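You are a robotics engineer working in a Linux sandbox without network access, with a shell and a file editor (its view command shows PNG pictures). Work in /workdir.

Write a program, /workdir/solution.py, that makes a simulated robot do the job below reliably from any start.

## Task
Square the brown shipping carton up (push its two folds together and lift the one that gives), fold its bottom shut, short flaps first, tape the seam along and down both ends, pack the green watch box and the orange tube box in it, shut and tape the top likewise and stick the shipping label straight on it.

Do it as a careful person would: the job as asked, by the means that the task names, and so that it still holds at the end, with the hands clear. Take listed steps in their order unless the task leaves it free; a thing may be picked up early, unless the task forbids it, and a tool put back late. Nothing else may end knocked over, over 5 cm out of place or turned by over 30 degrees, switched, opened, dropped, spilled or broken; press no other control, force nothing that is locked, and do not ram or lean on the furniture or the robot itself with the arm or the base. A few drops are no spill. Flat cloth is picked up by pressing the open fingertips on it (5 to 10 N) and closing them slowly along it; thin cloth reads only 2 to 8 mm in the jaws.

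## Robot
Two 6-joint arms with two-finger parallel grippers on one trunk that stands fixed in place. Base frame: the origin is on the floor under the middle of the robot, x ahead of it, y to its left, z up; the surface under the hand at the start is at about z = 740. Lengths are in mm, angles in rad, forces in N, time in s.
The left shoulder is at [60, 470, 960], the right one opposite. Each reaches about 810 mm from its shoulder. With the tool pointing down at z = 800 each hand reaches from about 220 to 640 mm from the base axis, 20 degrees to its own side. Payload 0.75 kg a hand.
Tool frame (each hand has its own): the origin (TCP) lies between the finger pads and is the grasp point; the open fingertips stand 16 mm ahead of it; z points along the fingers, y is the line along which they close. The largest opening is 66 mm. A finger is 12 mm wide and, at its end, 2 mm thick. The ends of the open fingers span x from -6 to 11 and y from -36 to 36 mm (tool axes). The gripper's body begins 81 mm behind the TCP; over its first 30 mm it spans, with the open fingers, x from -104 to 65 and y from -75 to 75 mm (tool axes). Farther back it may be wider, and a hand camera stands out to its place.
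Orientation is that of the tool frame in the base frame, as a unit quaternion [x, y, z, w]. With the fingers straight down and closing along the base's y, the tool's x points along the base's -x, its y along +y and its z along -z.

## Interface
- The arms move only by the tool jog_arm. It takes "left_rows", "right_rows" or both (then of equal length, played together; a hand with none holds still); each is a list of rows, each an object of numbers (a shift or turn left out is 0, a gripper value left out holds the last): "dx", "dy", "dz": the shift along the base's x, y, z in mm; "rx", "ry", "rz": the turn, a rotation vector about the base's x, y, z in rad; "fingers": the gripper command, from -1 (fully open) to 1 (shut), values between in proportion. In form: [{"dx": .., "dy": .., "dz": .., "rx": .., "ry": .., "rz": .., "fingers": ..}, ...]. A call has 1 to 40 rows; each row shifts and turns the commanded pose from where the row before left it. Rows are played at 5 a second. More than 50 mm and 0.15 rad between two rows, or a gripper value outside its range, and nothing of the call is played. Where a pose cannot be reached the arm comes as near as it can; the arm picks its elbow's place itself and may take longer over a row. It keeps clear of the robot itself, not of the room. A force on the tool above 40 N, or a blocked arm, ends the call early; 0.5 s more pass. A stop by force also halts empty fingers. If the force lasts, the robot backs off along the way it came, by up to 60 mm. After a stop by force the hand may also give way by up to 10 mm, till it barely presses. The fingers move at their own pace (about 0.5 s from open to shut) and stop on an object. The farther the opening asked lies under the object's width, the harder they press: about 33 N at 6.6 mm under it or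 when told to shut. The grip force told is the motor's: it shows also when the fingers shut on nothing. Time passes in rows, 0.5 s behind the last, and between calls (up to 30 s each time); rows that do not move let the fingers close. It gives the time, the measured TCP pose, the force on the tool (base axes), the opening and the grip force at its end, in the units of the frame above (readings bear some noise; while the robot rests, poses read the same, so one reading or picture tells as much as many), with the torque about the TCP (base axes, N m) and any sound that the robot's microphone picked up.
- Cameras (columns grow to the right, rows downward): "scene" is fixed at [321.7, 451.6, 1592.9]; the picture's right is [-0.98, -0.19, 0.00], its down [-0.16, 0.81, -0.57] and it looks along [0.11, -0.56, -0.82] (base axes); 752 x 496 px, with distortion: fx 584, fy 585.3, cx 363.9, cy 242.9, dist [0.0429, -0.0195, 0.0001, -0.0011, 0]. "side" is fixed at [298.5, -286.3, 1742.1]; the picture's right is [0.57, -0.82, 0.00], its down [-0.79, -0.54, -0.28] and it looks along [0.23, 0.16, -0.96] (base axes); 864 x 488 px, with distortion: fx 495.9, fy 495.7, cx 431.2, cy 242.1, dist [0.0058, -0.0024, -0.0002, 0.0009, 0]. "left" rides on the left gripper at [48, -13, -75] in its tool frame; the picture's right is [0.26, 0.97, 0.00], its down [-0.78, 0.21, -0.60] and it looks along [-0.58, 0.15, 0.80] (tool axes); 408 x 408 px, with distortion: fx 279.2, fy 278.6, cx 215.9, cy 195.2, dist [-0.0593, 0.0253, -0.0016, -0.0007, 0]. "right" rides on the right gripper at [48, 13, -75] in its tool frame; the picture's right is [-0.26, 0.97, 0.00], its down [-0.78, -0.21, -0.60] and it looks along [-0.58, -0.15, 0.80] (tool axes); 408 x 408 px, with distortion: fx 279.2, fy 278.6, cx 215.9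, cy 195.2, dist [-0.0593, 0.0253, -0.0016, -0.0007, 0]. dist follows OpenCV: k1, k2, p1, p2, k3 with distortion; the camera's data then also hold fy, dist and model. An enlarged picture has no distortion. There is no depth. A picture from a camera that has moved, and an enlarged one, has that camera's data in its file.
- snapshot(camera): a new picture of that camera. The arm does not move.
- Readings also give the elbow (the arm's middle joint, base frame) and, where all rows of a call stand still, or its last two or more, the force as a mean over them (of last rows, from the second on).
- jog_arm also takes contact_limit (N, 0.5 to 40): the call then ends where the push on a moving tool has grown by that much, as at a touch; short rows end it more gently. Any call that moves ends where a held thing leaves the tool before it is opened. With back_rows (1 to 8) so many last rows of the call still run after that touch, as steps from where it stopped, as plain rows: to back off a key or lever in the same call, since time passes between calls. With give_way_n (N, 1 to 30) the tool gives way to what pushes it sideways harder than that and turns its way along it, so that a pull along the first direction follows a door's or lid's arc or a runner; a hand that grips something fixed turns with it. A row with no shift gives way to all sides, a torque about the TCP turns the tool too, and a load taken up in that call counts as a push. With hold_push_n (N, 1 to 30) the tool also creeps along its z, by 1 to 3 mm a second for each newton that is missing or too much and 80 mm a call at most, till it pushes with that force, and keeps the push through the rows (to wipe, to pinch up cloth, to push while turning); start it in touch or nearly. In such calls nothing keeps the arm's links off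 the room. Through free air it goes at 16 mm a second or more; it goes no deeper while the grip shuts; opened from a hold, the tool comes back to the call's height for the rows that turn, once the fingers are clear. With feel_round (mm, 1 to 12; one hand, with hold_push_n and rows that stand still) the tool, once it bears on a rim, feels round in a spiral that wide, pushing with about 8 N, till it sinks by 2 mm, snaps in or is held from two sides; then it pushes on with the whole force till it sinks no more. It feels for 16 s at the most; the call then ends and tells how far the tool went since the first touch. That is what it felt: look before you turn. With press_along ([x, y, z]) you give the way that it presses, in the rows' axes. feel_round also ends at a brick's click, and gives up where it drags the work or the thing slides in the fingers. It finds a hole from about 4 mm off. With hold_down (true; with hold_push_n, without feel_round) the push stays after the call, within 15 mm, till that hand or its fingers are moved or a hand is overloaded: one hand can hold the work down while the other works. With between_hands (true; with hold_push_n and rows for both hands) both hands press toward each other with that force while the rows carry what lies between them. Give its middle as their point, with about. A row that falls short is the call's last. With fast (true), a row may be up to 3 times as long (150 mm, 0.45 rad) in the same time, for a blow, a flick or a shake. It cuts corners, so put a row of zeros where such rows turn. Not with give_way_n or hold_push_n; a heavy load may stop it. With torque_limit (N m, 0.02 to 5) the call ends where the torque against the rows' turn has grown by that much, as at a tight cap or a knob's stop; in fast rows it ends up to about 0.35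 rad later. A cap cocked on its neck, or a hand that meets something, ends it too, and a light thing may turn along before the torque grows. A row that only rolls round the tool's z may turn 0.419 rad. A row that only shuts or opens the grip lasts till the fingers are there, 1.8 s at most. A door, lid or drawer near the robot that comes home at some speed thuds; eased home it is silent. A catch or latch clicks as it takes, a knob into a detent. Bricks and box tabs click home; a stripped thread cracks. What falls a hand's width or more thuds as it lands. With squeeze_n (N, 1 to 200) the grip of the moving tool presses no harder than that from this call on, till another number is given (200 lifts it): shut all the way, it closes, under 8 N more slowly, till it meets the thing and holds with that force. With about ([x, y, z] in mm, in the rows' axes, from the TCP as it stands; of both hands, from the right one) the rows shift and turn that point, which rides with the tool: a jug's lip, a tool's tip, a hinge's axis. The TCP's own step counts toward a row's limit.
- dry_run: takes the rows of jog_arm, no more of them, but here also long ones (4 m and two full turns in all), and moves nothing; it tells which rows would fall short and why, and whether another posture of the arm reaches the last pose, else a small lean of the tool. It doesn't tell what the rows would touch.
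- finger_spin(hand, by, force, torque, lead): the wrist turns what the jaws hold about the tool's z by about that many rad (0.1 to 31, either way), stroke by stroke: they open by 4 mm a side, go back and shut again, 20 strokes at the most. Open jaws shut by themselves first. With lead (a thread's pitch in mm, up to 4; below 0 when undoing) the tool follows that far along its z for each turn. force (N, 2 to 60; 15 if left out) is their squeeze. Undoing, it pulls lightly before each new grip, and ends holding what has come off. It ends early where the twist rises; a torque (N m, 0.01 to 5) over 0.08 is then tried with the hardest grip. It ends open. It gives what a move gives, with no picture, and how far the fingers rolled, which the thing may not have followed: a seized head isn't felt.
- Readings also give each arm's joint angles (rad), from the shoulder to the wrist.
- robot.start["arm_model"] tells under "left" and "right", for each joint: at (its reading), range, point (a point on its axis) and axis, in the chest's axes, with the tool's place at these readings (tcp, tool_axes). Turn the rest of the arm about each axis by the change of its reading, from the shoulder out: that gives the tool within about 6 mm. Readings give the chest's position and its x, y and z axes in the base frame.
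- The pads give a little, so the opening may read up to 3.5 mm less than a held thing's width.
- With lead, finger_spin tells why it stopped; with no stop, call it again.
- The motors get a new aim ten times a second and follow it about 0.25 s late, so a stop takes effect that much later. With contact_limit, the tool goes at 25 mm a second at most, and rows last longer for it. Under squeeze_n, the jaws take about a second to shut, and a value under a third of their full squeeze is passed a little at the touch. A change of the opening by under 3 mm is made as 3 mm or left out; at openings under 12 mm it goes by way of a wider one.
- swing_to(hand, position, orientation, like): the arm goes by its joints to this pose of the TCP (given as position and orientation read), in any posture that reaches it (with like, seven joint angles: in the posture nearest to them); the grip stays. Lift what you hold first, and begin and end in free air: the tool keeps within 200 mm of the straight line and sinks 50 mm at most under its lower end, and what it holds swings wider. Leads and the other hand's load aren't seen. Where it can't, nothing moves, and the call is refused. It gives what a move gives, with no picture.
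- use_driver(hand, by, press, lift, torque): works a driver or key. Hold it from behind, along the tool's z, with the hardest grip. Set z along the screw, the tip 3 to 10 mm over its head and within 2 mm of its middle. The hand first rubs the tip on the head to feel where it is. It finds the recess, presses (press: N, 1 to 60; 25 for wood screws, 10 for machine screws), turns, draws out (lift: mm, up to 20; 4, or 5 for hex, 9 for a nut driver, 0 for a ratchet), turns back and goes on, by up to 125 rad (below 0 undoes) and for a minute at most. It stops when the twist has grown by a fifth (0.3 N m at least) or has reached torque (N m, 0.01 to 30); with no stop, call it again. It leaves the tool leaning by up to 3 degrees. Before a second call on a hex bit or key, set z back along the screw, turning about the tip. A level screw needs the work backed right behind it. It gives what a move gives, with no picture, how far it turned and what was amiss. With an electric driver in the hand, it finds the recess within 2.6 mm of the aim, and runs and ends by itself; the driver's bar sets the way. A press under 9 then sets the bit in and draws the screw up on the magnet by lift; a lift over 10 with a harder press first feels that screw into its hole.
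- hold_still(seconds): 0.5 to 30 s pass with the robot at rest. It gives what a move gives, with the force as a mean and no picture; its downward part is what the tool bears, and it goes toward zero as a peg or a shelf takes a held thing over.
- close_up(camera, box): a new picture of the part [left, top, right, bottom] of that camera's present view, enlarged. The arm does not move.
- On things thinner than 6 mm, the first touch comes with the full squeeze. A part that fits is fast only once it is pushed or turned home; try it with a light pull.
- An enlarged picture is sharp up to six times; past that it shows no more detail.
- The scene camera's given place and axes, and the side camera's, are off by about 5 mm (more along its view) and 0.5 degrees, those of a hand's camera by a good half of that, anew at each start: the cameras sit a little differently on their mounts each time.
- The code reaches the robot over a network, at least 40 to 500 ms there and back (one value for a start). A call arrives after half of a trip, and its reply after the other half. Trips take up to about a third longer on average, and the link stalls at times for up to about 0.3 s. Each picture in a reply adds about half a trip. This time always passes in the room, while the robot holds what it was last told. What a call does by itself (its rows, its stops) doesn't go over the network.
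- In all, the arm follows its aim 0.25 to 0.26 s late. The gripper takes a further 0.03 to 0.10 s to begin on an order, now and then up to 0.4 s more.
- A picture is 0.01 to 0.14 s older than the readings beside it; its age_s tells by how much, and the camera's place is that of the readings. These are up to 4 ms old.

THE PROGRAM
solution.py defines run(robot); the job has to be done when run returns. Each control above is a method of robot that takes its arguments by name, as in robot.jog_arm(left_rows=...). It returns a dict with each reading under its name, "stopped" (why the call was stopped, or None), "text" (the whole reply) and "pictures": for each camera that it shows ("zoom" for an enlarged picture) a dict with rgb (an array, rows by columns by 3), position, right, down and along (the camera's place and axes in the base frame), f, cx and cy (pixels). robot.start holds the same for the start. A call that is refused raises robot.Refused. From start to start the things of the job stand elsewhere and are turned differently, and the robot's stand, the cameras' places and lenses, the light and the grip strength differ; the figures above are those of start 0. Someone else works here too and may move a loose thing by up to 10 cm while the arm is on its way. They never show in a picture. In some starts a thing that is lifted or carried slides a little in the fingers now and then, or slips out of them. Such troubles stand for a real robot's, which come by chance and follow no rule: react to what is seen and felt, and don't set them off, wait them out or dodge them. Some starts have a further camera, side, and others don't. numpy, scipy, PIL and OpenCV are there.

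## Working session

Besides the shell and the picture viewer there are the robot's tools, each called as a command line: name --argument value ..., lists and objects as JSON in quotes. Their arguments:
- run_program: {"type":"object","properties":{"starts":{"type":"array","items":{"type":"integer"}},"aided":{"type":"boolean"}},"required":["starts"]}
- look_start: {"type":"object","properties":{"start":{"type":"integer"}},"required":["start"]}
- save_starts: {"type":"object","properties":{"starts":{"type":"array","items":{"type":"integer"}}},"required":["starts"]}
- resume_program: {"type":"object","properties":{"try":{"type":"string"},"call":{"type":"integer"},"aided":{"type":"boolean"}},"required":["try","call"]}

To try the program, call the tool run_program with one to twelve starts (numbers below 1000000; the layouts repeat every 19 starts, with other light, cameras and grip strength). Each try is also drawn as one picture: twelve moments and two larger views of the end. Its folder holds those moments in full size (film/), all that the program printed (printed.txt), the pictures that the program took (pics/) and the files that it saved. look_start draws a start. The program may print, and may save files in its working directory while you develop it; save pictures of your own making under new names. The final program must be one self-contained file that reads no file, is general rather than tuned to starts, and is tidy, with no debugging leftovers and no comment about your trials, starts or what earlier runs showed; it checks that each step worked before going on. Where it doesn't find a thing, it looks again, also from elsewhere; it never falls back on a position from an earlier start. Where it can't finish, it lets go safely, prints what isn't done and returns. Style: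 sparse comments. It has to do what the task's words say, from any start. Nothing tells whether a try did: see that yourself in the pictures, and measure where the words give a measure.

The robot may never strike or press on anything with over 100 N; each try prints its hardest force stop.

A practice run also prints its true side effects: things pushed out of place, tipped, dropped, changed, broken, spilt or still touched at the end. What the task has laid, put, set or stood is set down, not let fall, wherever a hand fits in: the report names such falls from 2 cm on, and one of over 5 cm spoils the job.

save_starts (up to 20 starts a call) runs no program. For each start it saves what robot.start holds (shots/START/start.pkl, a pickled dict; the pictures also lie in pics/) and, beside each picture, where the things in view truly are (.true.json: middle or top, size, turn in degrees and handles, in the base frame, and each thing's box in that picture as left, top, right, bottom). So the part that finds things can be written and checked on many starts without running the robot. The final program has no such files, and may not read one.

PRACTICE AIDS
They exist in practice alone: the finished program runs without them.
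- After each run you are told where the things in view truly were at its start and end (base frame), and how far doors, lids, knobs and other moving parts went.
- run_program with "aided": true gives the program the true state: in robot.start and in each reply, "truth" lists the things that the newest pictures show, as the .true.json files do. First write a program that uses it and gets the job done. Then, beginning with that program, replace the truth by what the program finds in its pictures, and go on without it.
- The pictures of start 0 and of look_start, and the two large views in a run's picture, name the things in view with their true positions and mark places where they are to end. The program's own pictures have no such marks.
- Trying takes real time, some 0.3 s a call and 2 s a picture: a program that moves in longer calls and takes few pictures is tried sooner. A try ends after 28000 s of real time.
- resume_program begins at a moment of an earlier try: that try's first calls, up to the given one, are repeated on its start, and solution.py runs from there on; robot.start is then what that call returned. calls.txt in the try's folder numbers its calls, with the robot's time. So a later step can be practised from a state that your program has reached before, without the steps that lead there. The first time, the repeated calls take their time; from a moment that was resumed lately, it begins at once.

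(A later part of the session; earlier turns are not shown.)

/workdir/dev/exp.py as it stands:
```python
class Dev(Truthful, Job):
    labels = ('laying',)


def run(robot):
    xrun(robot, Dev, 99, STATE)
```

```bash
cd /workdir; wc -l src/* dev/*.py; cat dev/mk.sh; cat dev/lg; cat dev/simall; ls; ls runs 2>/dev/null | tail -5
```

```text
   119 src/00_geometry.py
   293 src/10_motion.py
   130 src/20_body.py
    72 src/25_things.py
   253 src/28_sight.py
   153 src/30_flat.py
    99 src/50_hands.py
   191 src/55_survey.py
   270 src/60_square.py
   138 src/65_shut.py
   137 src/70_tape.py
   156 src/75_pack.py
    76 src/80_label.py
    37 src/85_job.py
   105 dev/base.py
    70 dev/cal1.py
    37 dev/cal2.py
    33 dev/cal3.py
    17 dev/dry1.py
     6 dev/exp.py
    52 dev/exp_025.py
    15 dev/exp_052.py
   125 dev/exp_lib.py
     9 dev/exp_main.py
    12 dev/k1.py
    19 dev/lag1.py
     8 dev/lag2.py
    31 dev/lag3.py
    33 dev/lag4.py
    26 dev/lag5.py
    24 dev/lag6.py
    22 dev/mont.py
    32 dev/off.py
    52 dev/off2.py
    35 dev/scan1.py
    12 dev/scan2.py
    24 dev/scan3.py
    17 dev/scan4.py
    26 dev/scan5.py
    40 dev/sim.py
    18 dev/top.py
    22 dev/vis1.py
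    12 dev/vis2.py
   216 dev/xjob.py
    80 dev/xlib.py
  3354 total
#!/bin/bash
# mk.sh [run-dir-prefix stage]   (embeds the checkpoint after that stage)
cd /workdir; cat src/[0-8]*.py dev/xlib.py dev/xjob.py > solution.py
python3 - "$@" >> solution.py <<'P'
import sys,glob,pickle,zlib
a=sys.argv[1:]
if len(a)>1:
    d=sorted(glob.glob('/workdir/runs/%s'%a[0]) or glob.glob('/workdir/runs/%s*'%a[0]))[-1]; b=open(d+'/ck%02d.pkl'%int(a[1]),'rb').read()
    print('STATE =',repr(b)); s=pickle.loads(zlib.decompress(b)); sys.stderr.write('resume %s call %d after %s\n'%(d.split('/')[-1],s['n'],s['done'][-1]))
else: print('STATE = None')
P
cat dev/exp.py >> solution.py; python3 -m py_compile solution.py
#!/bin/bash
# lg [run prefix] [grep pattern]
r=${1:-$(ls /workdir/runs | tail -1 | cut -c1-3)}
for d in $(ls -dv /workdir/runs/${r}*); do echo "#### $(basename $d)"; grep -E "${2:-.}" $d/log.txt; grep -A12 Traceback $d/printed.txt | tail -8; done
#!/bin/bash
# simall "starts" [args]
st=${1:-$(seq 0 18)}; shift
echo $st | tr ' ' '\n' | xargs -P2 -I{} sh -c "OMP_NUM_THREADS=1 python3 /workdir/dev/sim.py {} $* > /tmp/sim_{}.log 2>&1"
__pycache__
dev
pics
runs
shots
solution.py
src
start0
v
052_start0
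054_start0
055_start2
055_start4
055_start7
```

```bash
cd /workdir; cat src/00_geometry* src/10_motion*
```

```text
import copy
import functools
import math
import numpy as np
import cv2
from scipy.ndimage import map_coordinates
from scipy.optimize import least_squares
from scipy.sparse.csgraph import dijkstra
from scipy.spatial.transform import Rotation

TABLE = 740.0
X, Y, Z = np.eye(3)
HANDS = ('left', 'right')
OPEN, SHUT = -1.0, 1.0
rad = math.radians


class Trouble(Exception):
    pass


def vec(*a):
    return np.array(a, float)


def norm(v):
    return float(np.linalg.norm(v))


def unit(v):
    return np.asarray(v, float) / norm(v)


def rot(v):
    return cv2.Rodrigues(np.asarray(v, float))[0]


def unrot(R):
    return Rotation.from_matrix(R).as_rotvec()


def rot_y(a):
    c, s = math.cos(a), math.sin(a)
    return np.array([[c, 0, s], [0, 1, 0], [-s, 0, c]])


def rot_z(a):
    c, s = math.cos(a), math.sin(a)
    return np.array([[c, -s, 0], [s, c, 0], [0, 0, 1]])


def wrap(a):
    return (a + math.pi) % (2 * math.pi) - math.pi


def frame(z, y):
    """Tool axes with the fingers along z, closing as nearly along y as they can."""
    z = unit(z)
    y = unit(np.asarray(y, float) - z * np.dot(y, z))
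    return np.column_stack([np.cross(y, z), y, z])


def pointing(d, pitch):
    return unit(d) * math.cos(rad(pitch)) - Z * math.sin(rad(pitch))


def chisel(d, pitch, flip=1):
    """Tool axes that point along d, pitch degrees down, with one finger above the other."""
    return frame(pointing(d, pitch), flip * pointing(d, pitch - 90))


def fork(d, pitch, flip=1):
    """Likewise with the fingers side by side; unflipped, the hand's camera is underneath."""
    return frame(pointing(d, pitch), flip * np.cross(Z, unit(d)))


def with_point(tip, P, R):
    """The pose that has this point of the tool at P."""
    return P - R @ tip, R


class Camera:
    def __init__(self, pic):
        self.rgb = pic.get('rgb')
        self.pos = np.array(pic['position'], float)
        u, _, v = np.linalg.svd(np.column_stack([pic['right'], pic['down'], pic['along']]))
        self.R = u @ v
        self.K = np.array([[pic['f'], 0, pic['cx']], [0, pic.get('fy', pic['f']), pic['cy']], [0, 0, 1.0]])
        self.dist = np.array(pic.get('dist', np.zeros(5)), float)

    def at(self, pos, R):
        c = Camera.__new__(Camera)
        c.__dict__.update(self.__dict__, pos=pos, R=R)
        return c

    def project(self, P):
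        c = (np.asarray(P, float) - self.pos) @ self.R
        z = np.maximum(c[..., 2], 1e-3)
        x, y = np.clip(c[..., 0] / z, -3, 3), np.clip(c[..., 1] / z, -3, 3)
        k1, k2, p1, p2, k3 = self.dist
        r2 = np.minimum(x * x + y * y, 1.5)
        s = 1 + r2 * (k1 + r2 * (k2 + r2 * k3))
        u = x * s + 2 * p1 * x * y + p2 * (r2 + 2 * x * x)
        v = y * s + p1 * (r2 + 2 * y * y) + 2 * p2 * x * y
        return np.stack([u * self.K[0, 0] + self.K[0, 2], v * self.K[1, 1] + self.K[1, 2]], -1)

    def rays(self, uv):
        uv = np.asarray(uv, float)
        n = cv2.undistortPoints(uv.reshape(-1, 1, 2), self.K, self.dist).reshape(-1, 2)
        d = np.c_[n, np.ones(len(n))] @ self.R.T
        return (d / np.linalg.norm(d, axis=1, keepdims=True)).reshape(uv.shape[:-1] + (3,))

    def on_level(self, uv, z):
        d = self.rays(uv)
        return self.pos + d * ((z - self.pos[2]) / d[..., 2])[..., None]

    def inside(self, uv, margin=0):
        h, w = self.rgb.shape[:2]
        return (uv.min(-1) >= margin) & (uv[..., 0] <= w - 1 - margin) & (uv[..., 1] <= h - 1 - margin)


class Arm:
    """One arm. Poses are true ones: the readings corrected by err, which the cameras find."""
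    UPPER, FORE, HAND = vec(59.55, 0, 300), 300.0, 199.8
    LOW = vec(-3.05, -1.81, 0.035, -3.05, -1.83, -3.05)
    HIGH = vec(3.05, 1.22, 3.10, 3.05, 2.19, 3.05)
    STIFF = vec(80, 480, 400, 65, 85, 15) * 1000  # N mm a rad
    FRICTION = vec(1.7, 10.5, 5, 2.7, 3.3, 2) / 1000

    def __init__(self, name, start):
        side = 1 if name == 'left' else -1
        self.name = name
        self.shoulder = np.array(start['chest position']) + vec(60, 470 * side, 0)
        self.sign = vec(-side, 1, 1, -side, 1, -side)
        self.err = np.zeros(17)  # joint offsets, base shift, base tilt, camera shift, camera turn
        self.slack = np.zeros(6)
        self.tip = np.zeros(3)  # the point of the tool that presses
        self.held = solids()
        self.weight = 0.0, np.zeros(3)  # of what it holds, and where that bears
        self.read(start)
        self.resync()
        if name in start.get('pictures', {}):
            self.lens = Camera(start['pictures'][name])
            p, R = self.chain(self.q)[:2]
            self.mount = R.T @ (self.lens.pos - p), R.T @ self.lens.R

    def read(self, reply):
        n = self.name
        q = np.array(reply[n + '_joint angles'])[[0, 1, 3, 4, 5, 6]]
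        self.q = self.joints(np.array(reply[n + '_position']), Rotation.from_quat(reply[n + '_orientation']).as_matrix(), q)[0]
        if abs(self.q - q).max() > 0.02:
            self.q = q
        self.force = np.array(reply[n + '_force'])
        self.opening = reply[n + '_opening']

    def resync(self):
        self.bias = np.zeros(6)
        self.aim = self.chain(self.q + self.sag(self.q) + self.FRICTION * self.slack)[:2]
        self.goal_q, self.load = self.q.copy(), np.zeros(3)

    def chain(self, q):
        a = q * self.sign
        R = rot_z(a[0]) @ rot_y(a[1])
        elbow = self.shoulder + R @ self.UPPER
        R = R @ rot_y(a[2])
        wrist = elbow + R[:, 2] * self.FORE
        R = R @ rot_z(a[3]) @ rot_y(a[4]) @ rot_z(a[5])
        return wrist + R[:, 2] * self.HAND, R, elbow, wrist

    def sag(self, q):
        p, R, elbow, wrist = self.chain(q)
        out = rot_z(q[0] * self.sign[0])[:, 0]
        hand = p + R @ vec(-15, 0, -100) - wrist
        moment = np.cross(hand, -Z) @ unit(wrist - elbow) * self.sign[3]
        return vec(0, -4 - 0.029 * (wrist - self.shoulder) @ out,
                   5.7 - 0.047 * (wrist - elbow) @ out - 0.033 * hand @ out, -0.067 * moment, 0, 0) / 1000

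    def jacobian(self, q, tip):
        points = [p + R @ tip for p, R, _, _ in map(self.chain, q + np.vstack([np.zeros(6), 1e-4 * np.eye(6)]))]
        return (np.array(points[1:]) - points[0]).T / 1e-4

    def joints(self, p, R, near):
        """Joint angles for a pose, nearest to near, and the room left to their limits (rad)."""
        d = p - R[:, 2] * self.HAND - self.shoulder
        upper, slant = norm(self.UPPER), math.atan2(self.UPPER[0], self.UPPER[2])
        c = (d @ d - upper ** 2 - self.FORE ** 2) / (2 * upper * self.FORE)
        bend = math.acos(min(1, max(-1, c)))
        a0 = math.atan2(d[1], d[0])
        a1 = math.atan2(math.hypot(d[0], d[1]), d[2]) - slant
        a1 -= math.atan2(self.FORE * math.sin(bend), upper + self.FORE * math.cos(bend))
        M = (rot_z(a0) @ rot_y(a1 + bend + slant)).T @ R
        both = [self.sign * vec(a0, a1, bend + slant, math.atan2(s * M[1, 2], s * M[0, 2]),
                                s * math.acos(min(1, max(-1, M[2, 2]))), math.atan2(s * M[2, 1], -s * M[2, 0]))
                for s in (1, -1)]
        q = min((near + wrap(q - near) for q in both), key=lambda q: abs(q - near).sum() + 2 * (q[4] * near[4] < 0))
        return q, min((q - self.LOW).min(), (self.HIGH - q).min(), 2 * (1 - c))

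    def place(self, q, err=None):
        e = self.err if err is None else err
        p, R = self.chain(q + e[:6])[:2]
        B = rot([e[9], e[10], 0])
        return B @ (p - self.shoulder) + self.shoulder + e[6:9], B @ R

    def solve(self, p, R, near=None):
        e = self.err
        B = rot([e[9], e[10], 0]).T
        near = self.goal_q if near is None else near
        q, room = self.joints(B @ (p - self.shoulder - e[6:9]) + self.shoulder, B @ R, near + e[:6])
        q = q - e[:6]
        return q, min(room, (q - self.LOW).min(), (self.HIGH - q).min())

    def trace(self, poses, q):
        """Follows the poses from posture q: the least room to a limit or to a straight wrist (rad), and the last posture."""
        least = 1.0
        for (p0, R0), (p1, R1) in zip(poses[:1] + poses, poses):
            r = unrot(R1 @ R0.T)
            n = math.ceil(max(norm(p1 - p0) / 60, norm(r) / 0.25, 0.5))
            for t in np.arange(1, n + 1) / n:
                q, room = self.solve(p0 + t * (p1 - p0), rot(t * r) @ R0, q)
                least = min(least, room, abs(q[4] + self.err[4]) - 0.25, abs(q[4]) - 0.2)
        return least, q

    def posture(self, poses):
        """The best posture in which to begin these poses, and its room."""
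        q = self.solve(*poses[0], vec(0, 0.3, 1.3, 0, 1.2, 0))[0]
        other = self.solve(*poses[0], np.r_[q[:3], wrap(q[3] + math.pi), -q[4], wrap(q[5] + math.pi)])[0]
        tried = [(q, self.trace(poses, q)[0]) for q in (q, other)]
        return max(tried, key=lambda t: min(t[1], 0.12) - 0.04 * (t[0][4] < 0))

    def camera(self, q, err=None):
        e = self.err if err is None else err
        p, R = self.place(q, e)
        return p + R @ (self.mount[0] + e[11:14]), R @ rot(e[14:17]) @ self.mount[1]

    @property
    def pose(self):
        return self.place(self.q)

    @property
    def goal(self):
        return self.place(self.goal_q)

    @property
    def point(self):
        return self.pose[0] + self.pose[1] @ self.tip

    @property
    def lag(self):
        return self.goal[0] + self.goal[1] @ self.tip - self.point

    def more(self, axes=np.eye(3), most=20):
        """The load that would make up the tip's present lag along these axes."""
        A = np.atleast_2d(axes)
        J = self.jacobian(self.q, self.tip)
        f = self.load + A.T @ A @ np.linalg.inv(J / self.STIFF @ J.T + 0.2 * np.eye(3)) @ A.T @ A @ self.lag
        along = A.T @ A @ f
        return f - along * max(0, 1 - most / max(norm(along), 1e-6))

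    def lead(self, q, load):
        strain = sum(f @ self.jacobian(q, at) for f, at in ((load, self.tip), (self.weight[0] * Z, self.weight[1])) if f.any()) / self.STIFF
        return self.sag(q) + self.FRICTION * self.slack + strain

    def row(self, q, load):
        """The jog row that brings the joints to q, with their sag and friction made up for."""
        self.slack = np.clip(self.slack + (q - self.goal_q) / 0.002, -1, 1)
        self.bias *= math.exp(-abs(q - self.goal_q).max() / 0.5)
        p, R = self.chain(q + self.lead(q, load) + self.bias)[:2]
        d, r = p - self.aim[0], unrot(R @ self.aim[1].T)
        k = min(1, 49 / max(norm(d), 1), 0.147 / max(norm(r), 0.01))
        self.aim = self.aim[0] + k * d, rot(k * r) @ self.aim[1]
        self.goal_q, self.load = q, load
        return dict(zip(('dx', 'dy', 'dz', 'rx', 'ry', 'rz'), map(float, k * np.r_[d, r])))


class Rig:
    def __init__(self, robot):
        self.robot = robot
        self.arms = {h: Arm(h, robot.start) for h in HANDS}
        self.left, self.right = self.arms['left'], self.arms['right']
        self.fixed = {n: Camera(p) for n, p in robot.start.get('pictures', {}).items() if n not in HANDS}
        self.fixed_err = {n: np.zeros(6) for n in self.fixed}
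        self.sounds = []

    def heard(self, reply):
        self.sounds += [word for line in reply.get('text', '').split('\n') if line.startswith('heard') for word in ('rip', 'snap') if word in line]
        if 'left_position' in reply:
            for arm in self.arms.values():
                arm.read(reply)
        return reply

    def play(self, joints, grips=None, loads=None, ramp=3, **options):
        """joints: arm -> joint angles row by row; grips: arm -> gripper value; loads: arm -> force to press with."""
        n = max(map(len, joints.values()))
        share = np.minimum(1, np.arange(1, n + 1) / min(n, ramp))[:, None]
        loads = {arm: (loads or {}).get(arm, arm.load) for arm in joints}
        loads = {arm: f if np.ndim(f) == 2 else arm.load + share * (f - arm.load) for arm, f in loads.items()}
        for first in range(0, n, 40):
            rows = {}
            for arm, qs in joints.items():
                grip = np.broadcast_to((grips or {}).get(arm, np.nan), n)
                rows[arm.name + '_rows'] = [
                    dict(arm.row(qs[min(i, len(qs) - 1)], loads[arm][i]), **({} if np.isnan(grip[i]) else {'fingers': float(grip[i])}))
                    for i in range(first, min(n, first + 40))]
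            reply = self.heard(self.robot.jog_arm(**rows, **options))
            why = reply['stopped'] or ('out of reach' if 'out of reach' in reply['text'] else None)
            if why:
                for arm in self.arms.values():
                    if arm in joints or 'now the measured' in why:
                        arm.resync()
                return why
        return None

    def move(self, ways, grips=None, loads=None, step=30, turn=0.1, rest=0, **options):
        """ways: arm -> poses (p, R), joined by straight lines; the arms' lists run in step. A load is one force, or one a pose."""
        at, ends = {arm: arm.goal for arm in ways}, [0]
        joints = {arm: [arm.goal_q] for arm in ways}
        for i in range(max(map(len, ways.values()))):
            legs = {}
            for arm, way in ways.items():
                p, R = (old if new is None else new for old, new in zip(at[arm], way[min(i, len(way) - 1)]))
                legs[arm] = at[arm], p - at[arm][0], unrot(R @ at[arm][1].T)
                at[arm] = np.asarray(p, float), R
            n = max(math.ceil(max(norm(d) / step, norm(r) / turn, 0.01) - 1e-6) for _, d, r in legs.values())
            for arm, ((p, R), d, r) in legs.items():
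                for t in np.arange(1, n + 1) / n:
                    q, room = arm.solve(p + t * d, rot(t * r) @ R, joints[arm][-1])
                    if room < 0:
                        raise Trouble('the %s hand cannot reach %s' % (arm.name, np.round(p + t * d)))
                    joints[arm].append(q)
            ends.append(ends[-1] + n)
        rows = np.arange(1, ends[-1] + rest + 1)
        loads = {arm: f if np.ndim(f) == 1 else np.column_stack([np.interp(rows, ends, c) for c in np.vstack([arm.load, f]).T])
                 for arm, f in (loads or {}).items()}
        return self.play({arm: qs[1:] + qs[-1:] * rest for arm, qs in joints.items()}, grips, loads, **options)

    def go(self, arm, p=None, R=None, grip=None, **options):
        return self.move({arm: [(p, R)]}, None if grip is None else {arm: grip}, **options)

    def shift(self, arm, d, **options):
        return self.go(arm, arm.goal[0] + d, **options)

    def sweep(self, arm, way, grip=None):
        """way: joint angles, joined by straight lines in joint space."""
        grips, joints, q0 = None if grip is None else {arm: grip}, [], arm.goal_q

        def towards(a, b):
            fine = [arm.chain(a + (b - a) * t)[:2] for t in np.linspace(0, 1, 9)]
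            n = max(max(norm(v[0] - u[0]) / 38, norm(unrot(v[1] @ u[1].T)) / 0.125) for u, v in zip(fine, fine[1:]))
            n = max(1, math.ceil(max(8 * n, abs(b - a).max() / 0.2)))
            return [a + (b - a) * t for t in np.arange(1, n + 1) / n]

        for q1 in way:
            if q0[4] * q1[4] < 0:
                straight = q0 + (q1 - q0) * q0[4] / (q0[4] - q1[4])
                bent = vec(0, 0, 0, 0, math.copysign(0.22, q0[4]), 0)
                why = self.play({arm: joints + towards(q0, straight + bent)}, grips) or self.swing(arm, straight - bent)
                if why:
                    return why
                joints, q0 = [], straight - bent
            joints += towards(q0, q1)
            q0 = q1
        return self.play({arm: joints}, grips)

    def swing(self, arm, q):
        """Goes to q by the joints: the only way through the straight wrist."""
        arm.slack = np.clip(arm.slack + (q - arm.goal_q) / 0.002, -1, 1)
        aimed = q + arm.lead(q, arm.load) + arm.bias
        p, R = arm.chain(aimed)[:2]
        reply = self.heard(self.robot.swing_to(hand=arm.name, position=p.tolist(), orientation=Rotation.from_matrix(R).as_quat().tolist(),
                                               like=np.insert(aimed, 2, 0).tolist()))
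        arm.aim, arm.goal_q = (p, R), q
        if reply['stopped']:
            arm.resync()
        return reply['stopped']

    def settle(self, *arms, within=1.2, tries=3):
        """In free air: close in on the goal."""
        for _ in range(tries):
            off = [a for a in arms if norm(a.pose[0] - a.goal[0]) > within]
            if not off:
                break
            goals = {a: [a.goal_q] for a in off}
            for a in off:
                aimed = a.joints(*a.aim, a.q)[0]
                a.bias = aimed - a.q - a.lead(a.q, a.load)
                a.goal_q = a.q.copy()
            self.play(goals)

    def look(self, name):
        """A picture, with its camera at the true place."""
        cam = Camera(self.heard(self.robot.snapshot(camera=name))['pictures'][name])
        if name in HANDS:
            arm = self.arms[name]
            R = cam.R @ arm.mount[1].T
            cam.q = arm.joints(cam.pos - R @ arm.mount[0], R, arm.q)[0]
            return cam.at(*arm.camera(cam.q))
        return self.corrected(name, cam)

    def corrected(self, name, cam, err=None):
        e, given = self.fixed_err[name] if err is None else err, getattr(cam, 'given', cam)
        cam = cam.at(given.pos + e[:3], rot(e[3:]) @ given.R)
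        cam.given = given
        return cam

    def zoom(self, name, P, half):
        """An enlarged picture from a fixed camera of half mm around P."""
        cam = self.corrected(name, self.fixed[name])
        h, w = cam.rgb.shape[:2]
        s = min(half * cam.K[0, 0] / norm(P - cam.pos), h / 2)
        u, v = np.clip(cam.project(P), s, (w - s, h - s))
        box = [int(u - s), int(v - s), int(u + s), int(v + s)]
        return self.corrected(name, Camera(self.heard(self.robot.close_up(camera=name, box=box))['pictures']['zoom']))
```

```bash
cd /workdir; cat src/20_body* src/25_things* src/50_hands*
```

```text
def corners(x, y, z):
    return np.array([(a, b, c) for a in x for b in y for c in z], float)


def solids(*shapes):
    """Convex solids, each as its eight corners and its three axes."""
    return np.array([np.vstack([points, np.eye(3)]) for points in shapes]).reshape(-1, 11, 3)


def placed(parts, p, R):
    parts = parts @ R.T
    parts[:, :8] += p
    return parts


def block(centre, R, size):
    return placed(solids(corners(*np.outer(size, (-0.5, 0.5)))), centre, R)


def gaps(A, B, far=60.0):
    """The distance, or a little less, from each solid of A to the nearest of B; below 0 they overlap."""
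    low_a, high_a, low_b, high_b = A[:, None, :8].min(2), A[:, None, :8].max(2), B[:, :8].min(1), B[:, :8].max(1)
    rough = np.minimum(far, np.linalg.norm(np.maximum(0, np.maximum(low_a - high_b, low_b - high_a)), axis=-1))
    i, j = np.nonzero(rough < far)
    if len(i):
        a, b = A[i], B[j]
        across = np.cross(a[:, 8:, None], b[:, None, 8:]).reshape(-1, 9, 3) + 1e-7
        axes = np.concatenate([a[:, 8:], b[:, 8:], across / np.linalg.norm(across, axis=-1, keepdims=True)], 1)
        pa, pb = axes @ a[:, :8].transpose(0, 2, 1), axes @ b[:, :8].transpose(0, 2, 1)
        apart = np.maximum(pa.min(2) - pb.max(2), pb.min(2) - pa.max(2)).max(1)
        rough[i, j] = np.where(rough[i, j] > 0, np.maximum(apart, rough[i, j]), apart)
    return np.minimum(far, rough.min(1, initial=far))


FINGER_CUTS = [corners((-w, w), (0, t), (z,)) for z, w, t in ((16, 6, 2), (-8, 14, 17), (-32, 22, 32), (-81, 32, 38))]
FINGER = [np.vstack(pair) for pair in zip(FINGER_CUTS, FINGER_CUTS[1:])]
FINGERS = 2 * len(FINGER)


@functools.lru_cache(None)
def hand_solids(name, opening):
    """The fingers and the gripper's body in the tool frame."""
    side = 1 if name == 'left' else -1
    return solids(*[(piece + opening / 2 * Y) * (1, s, 1) for piece in FINGER for s in (1, -1)],
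                  corners((-33, 33), (-75, 75), (-128, -81)), corners((33, 65), (-13 * side - 16, -13 * side + 16), (-111, -79)),
                  corners((-104, -33), (-30, 30), (-111, -85)), corners((-118, -33), (-30, 30), (-145, -111)),
                  corners((-35, 35), (-40, 40), (-228, -128)))


def arm_solids(arm, q=None, opening=None):
    """The hand, what it holds, the forearm and the upper arm."""
    q = arm.q if q is None else q
    elbow, wrist = arm.chain(q + arm.err[:6])[2:]
    side = rot_z(q[0] * arm.sign[0])[:, 1]
    hand = np.concatenate([hand_solids(arm.name, round(arm.opening if opening is None else opening)), arm.held])
    links = [block((a + b) / 2, frame(b - a, side), (w, w, norm(b - a) + 50)) for a, b, w in ((elbow, wrist, 80), (arm.shoulder, elbow, 120))]
    return np.concatenate([placed(hand, *arm.place(q))] + links)


TRUNK = solids(corners((-300, 160), (-700, 700), (0, 845)),
               *[corners((-45, 165), (y - 105, y + 105), (0, 1000)) for y in (-470, 470)])


def clearance(arm, qs, things, opening=None, skip=0):
    """For each posture, the arm's distance from the things and its hand's from the trunk; skip leaves out the foremost solids."""
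    parts = np.array([arm_solids(arm, q, gap) for q, gap in zip(qs, np.broadcast_to(opening, len(qs)))])
    return np.minimum(gaps(parts[:, skip:].reshape(-1, 11, 3), things).reshape(len(qs), -1).min(1),
                      gaps(parts[:, :-2].reshape(-1, 11, 3), TRUNK).reshape(len(qs), -1).min(1) - 10)


def find_way(arm, q0, q1, things, opening=None, allowed=lambda q: True, margin=28):
    """Postures that lead from q0 to q1 clear of the things, or None."""
    weight = vec(500, 450, 350, 130, 200, 90)
    ends = np.minimum(margin, clearance(arm, [q0, q1], things, opening)) - 3

    def free(a, b):
        qs = a + np.linspace(0, 1, int(norm((b - a) * weight) / 22) + 3)[1:-1, None] * (b - a)
        need = np.minimum(*[end + 0.15 * np.linalg.norm((qs - q) * weight, axis=1) for end, q in zip(ends, (q0, q1))])
        return all(map(allowed, qs)) and (clearance(arm, qs, things, opening) >= np.minimum(margin, need)).all()

    if free(q0, q1):
        return [q1]
    nodes, rng = [], np.random.default_rng(0)
    low, high = arm.LOW + vec(0.1, 0.1, 0.5, 0.1, 2.15 if min(q0[4], q1[4]) > 0 else 0.1, 0.1), arm.HIGH - 0.1
    for q in (q0, q1):
        p, R = arm.place(q)
        home = unit((arm.shoulder - p) * (1, 1, 0))
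        for d in (60 * Z, 140 * Z, 240 * Z, -70 * R[:, 2], 90 * (Z - R[:, 2]), 90 * (Z + home), 190 * (Z + home), 120 * home):
            node, room = arm.solve(p + d, R, q)
            nodes += [node] * int(room > 0.02)
    for spread in (0.15, 0.35, 0.7):
        mix = rng.uniform(0, 1, (40, 1))
        nodes += list(np.clip(q0 + mix * (q1 - q0) + rng.normal(0, spread, (40, 6)) - (0, spread, 0, 0, 0, 0), low, high))
        nodes = [q for q, gap in zip(nodes, clearance(arm, nodes, things, opening)) if gap > min(margin, ends.min() + 10) and allowed(q)]
        points = np.array([q0, q1] + nodes)
        cost = np.linalg.norm((points[:, None] - points) * weight, axis=2) + 60
        cost[0, 1] = cost[1, 0] = 0
        known = set()
        for _ in range(150):
            before = dijkstra(cost, indices=1, return_predecessors=True)[1]
            if before[0] < 0:
                break
            way = [0]
            while way[-1] != 1:
                way.append(before[way[-1]])
            for i, j in zip(way, way[1:]):
                if (i, j) not in known and not free(points[i], points[j]):
                    cost[i, j] = cost[j, i] = 0
                    break
                known.add((i, j))
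            else:
                return list(points[way[1:]])
    return None


def paint(cam, parts, margin=0):
    """The pixels that these solids cover."""
    mask = np.zeros(cam.rgb.shape[:2], np.uint8)
    for P in parts[:, :8]:
        depth = (P - cam.pos) @ cam.R[:, 2] - 12
        if depth.max() > 0:
            A, B, a, b = P[depth > 0], P[depth <= 0], depth[depth > 0], depth[depth <= 0]
            t = (a[:, None] / (a[:, None] - b))[..., None]
            P = np.vstack([A, (A[:, None] + t * (B - A[:, None])).reshape(-1, 3)])
            c = (P - cam.pos) @ cam.R
            uv = c[:, :2] / c[:, 2:] * np.diag(cam.K)[:2] + cam.K[:2, 2]
            cv2.fillConvexPoly(mask, cv2.convexHull(np.round(uv).astype(np.int32)), 1)
    return cv2.dilate(mask, np.ones((2 * margin + 1,) * 2)) > 0


LONG, SHORT, HEIGHT, FLAP, CARD = 210.0, 150.0, 106.0, 76.0, 3.5
SPAN = LONG + SHORT
FAR, LEFT, NEAR, RIGHT = range(4)


class Carton:
    """The opened carton. Its frame lies in the middle of the upper rim, x along the seam. Flap angles: 0 straight, 90 shut."""

    def __init__(self, p, R, skew=0.0, upper=(0, 0, 0, 0), lower=(0, 0, 0, 0)):
        self.p, self.R, self.skew = np.array(p, float), R, skew
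        self.upper, self.lower = np.array(upper, float), np.array(lower, float)

    def but(self, **changes):
        return Carton(**{**self.__dict__, **changes})

    @property
    def yaw(self):
        return math.atan2(self.R[1, 0], self.R[0, 0])

    @property
    def pose(self):
        return vec(*self.p[:2], self.yaw)

    def moved(self, pose):
        return self.but(p=vec(*pose[:2], self.p[2]), R=rot_z(pose[2]))

    def solid(self):
        return block(self.at(0, 0, 2 - HEIGHT / 2), self.R, (LONG + 12, SHORT + 12, HEIGHT + 14))

    def at(self, *P):
        return self.p + self.R @ vec(*P)

    def heading(self, degrees):
        return self.R @ rot_z(rad(degrees))[:, 0]

    def hinge(self, side):
        """The middle of a wall's upper crease, its direction, the wall's outward normal and half its length."""
        across = self.heading(90 - self.skew)
        arms = [self.R[:, 0] * LONG / 2, across * SHORT / 2, -self.R[:, 0] * LONG / 2, -across * SHORT / 2]
        along = unit(arms[(side + 1) % 4])
        return self.p + arms[side] - self.R[:, 2] * 4 * (side % 2 == 0), along, np.cross(along, self.R[:, 2]), norm(arms[(side + 1) % 4])

    def on_flap(self, side, angle, r, aside=0.0, off=CARD):
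        """The point r from the crease and off from the inner face, and the flap's outward normal."""
        p, along, out, _ = self.hinge(side)
        c, s = math.cos(rad(angle)), math.sin(rad(angle))
        normal = c * out + s * self.R[:, 2]
        return p + r * (c * self.R[:, 2] - s * out) + aside * along + off * normal, normal

    def panels(self):
        """Solids for the four walls, the upper flaps and the lower flaps."""
        walls, flaps, up = [], [[], []], self.R[:, 2]
        for side in range(4):
            p, along, out, half = self.hinge(side)
            tall = HEIGHT - 8 * (side % 2 == 0)
            walls.append(block(p + (CARD * out - tall * up) / 2, frame(up, out), (2 * half, CARD, tall)))
            for end, angle, crease, way in ((0, self.upper[side], p, up), (1, self.lower[side], p - tall * up, -up)):
                c, s = math.cos(rad(angle)), math.sin(rad(angle))
                d, normal = c * way - s * out, c * out + s * way
                flaps[end].append(block(crease + (FLAP * d + CARD * normal) / 2, frame(d, normal), (2 * half - 7, CARD, FLAP)))
        return np.concatenate(walls + flaps[0] + flaps[1])


# The tape gun in its own frame: lying on its side, x from the handle to the roller, z up.
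ROLLER, ROLLER_RADIUS = vec(141.5, -50.5, 0), 12.0
GUN = solids(corners((-153, -27), (-30, -6), (-18, 18)), corners((-20, 90), (-47, 63), (-29, 29)), corners((90, 153), (-62, -20), (-29, 27)))

GOODS = {'green': vec(90, 55, 42), 'orange': vec(105, 38, 38)}
LABEL, FEEDER, BOARD = vec(114, 76), vec(118, 120, 75), vec(190, 160, 9)
LEAFLET = solids(*[corners((x, 97), (-210, 210), (0, z)) for x, z in ((-96, 50), (-63, 120), (-17, 190), (30, 265))])


TIP = vec(0, 0, 16)
WORK = grid((300, 580), (-380, 20), TABLE + 40, 57)
WEDGE = 33  # degrees between a finger's pad and its back


class Hands:
    """Moves that keep clear of the known things."""

    def __init__(self, robot):
        self.rig = Rig(robot)
        self.left, self.right = self.rig.left, self.rig.right
        self.things, self.poses, self.floors, self.grey = {}, {}, {}, {}
        self.rng = np.random.default_rng(0)
        self.carton = None

    def around(self, arm, without=(), extra=()):
        parts = [solids()] + [s for name, s in self.things.items() if name not in without] + list(extra)
        if self.carton and 'carton' not in without:
            parts.append(self.carton.panels())
        if 'arm' not in without:
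            parts.append(arm_solids(self.left if arm is self.right else self.right))
        return np.concatenate(parts)

    def rate(self, arm, way, things, opening=None, skip=0, enough=20, at_end=solids()):
        """How much room a way leaves, in mm or the like, and the posture to begin it in."""
        q, room = arm.posture(way)
        if room < 0:
            return -100 + room, q
        qs = [q]
        for pose in way[1:]:
            qs.append(arm.solve(*pose, qs[-1])[0])
        return min(enough, 150 * room, clearance(arm, qs, things, opening, skip).min(), clearance(arm, qs[-1:], at_end, np.ravel(opening)[-1])[0]), q

    def best(self, arm, way_for, options, things, **how):
        """The earliest option whose way leaves ample room, else the roomiest: the room, the option, its way and its posture."""
        best, top = None, -1e9
        for i, option in enumerate(options):
            way = way_for(*option)
            room, q = self.rate(arm, way, things, **how)
            score = room - 0.1 * i - 5 * (q[4] < 0) - 0.3 * abs(q - arm.goal_q).sum()
            if score > top:
                best, top = (room, option, way, q), score
            if top >= how.get('enough', 20) - 1 - 0.1 * i:
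                break
        return best

    def choose(self, arm, way_for, options, things, least=2, **how):
        best = self.best(arm, way_for, options, things, **how)
        self.chosen(arm, way_for, best)
        if best[0] < least:
            raise Trouble('the %s hand has no room' % arm.name)
        return best[1:]

    def chosen(self, arm, way_for, best):
        pass

    def travel(self, arm, q, grip=None, without=(), allowed=lambda q: True):
        opening = arm.opening if grip is None else max(arm.opening, 33 * (1 - grip))
        way = find_way(arm, arm.goal_q, q, self.around(arm, without), opening, allowed)
        if way is None:
            raise Trouble('no free way for the %s hand' % arm.name)
        why = self.rig.sweep(arm, way, grip)
        if why or abs(arm.q - q).max() > 0.2:
            raise Trouble('the %s hand was held up (%s)' % (arm.name, why))

    def hold(self, arm, parts):
        p, R = arm.pose
        arm.held = placed(parts, -R.T @ p, R.T)

    def leave(self, arm, *shifts, grip=None, step=15):
        """Takes the load off and draws the hand away, nearer to its shoulder where it would be out of reach."""
        p, R = arm.goal
        way, home = [], unit((arm.shoulder - p) * (1, 1, 0))
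        for d in shifts:
            way.append(next(((p + d + k * home, R) for k in range(0, 60, 4) if arm.solve(p + d + k * home, R)[1] > 0.005), (p, R)))
        self.rig.move({arm: way}, None if grip is None else {arm: grip}, {arm: 0 * Z}, step=step)

    def share(self, name, points, postures={}):
        """How many of the points a camera would see."""
        rig = self.rig
        if name in HANDS:
            arm = rig.arms[name]
            cam = arm.lens.at(*arm.camera(postures.get(arm, arm.q)))
        else:
            cam = rig.corrected(name, rig.fixed[name])
        parts = np.concatenate([in_sight(arm, cam, postures.get(arm, arm.q)) for arm in rig.arms.values()])
        return np.mean(cam.inside(cam.project(points), 5) & ~hidden(cam.pos, points, parts))

    def park(self, arm, grip=None):
        """Out of the other arm's way and of the fixed cameras' sight."""
        side = 1 if arm is self.left else -1
        postures = [arm.solve(vec(x, y * side, z), fork(X, 90), vec(0, 0, 1.5, 0, 1.5, 0))[0]
                    for x, y, z in ((300, 380, 1080), (260, 300, 1120), (300, 560, 1080), (240, 700, 1100))]
        worth = [sum(self.share(name, WORK, {arm: q}) for name in self.rig.fixed) - 0.04 * i for i, q in enumerate(postures)]
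        q = postures[np.argmax(worth)]
        if abs(q - arm.goal_q).max() > 0.01:
            self.travel(arm, q, grip)
```

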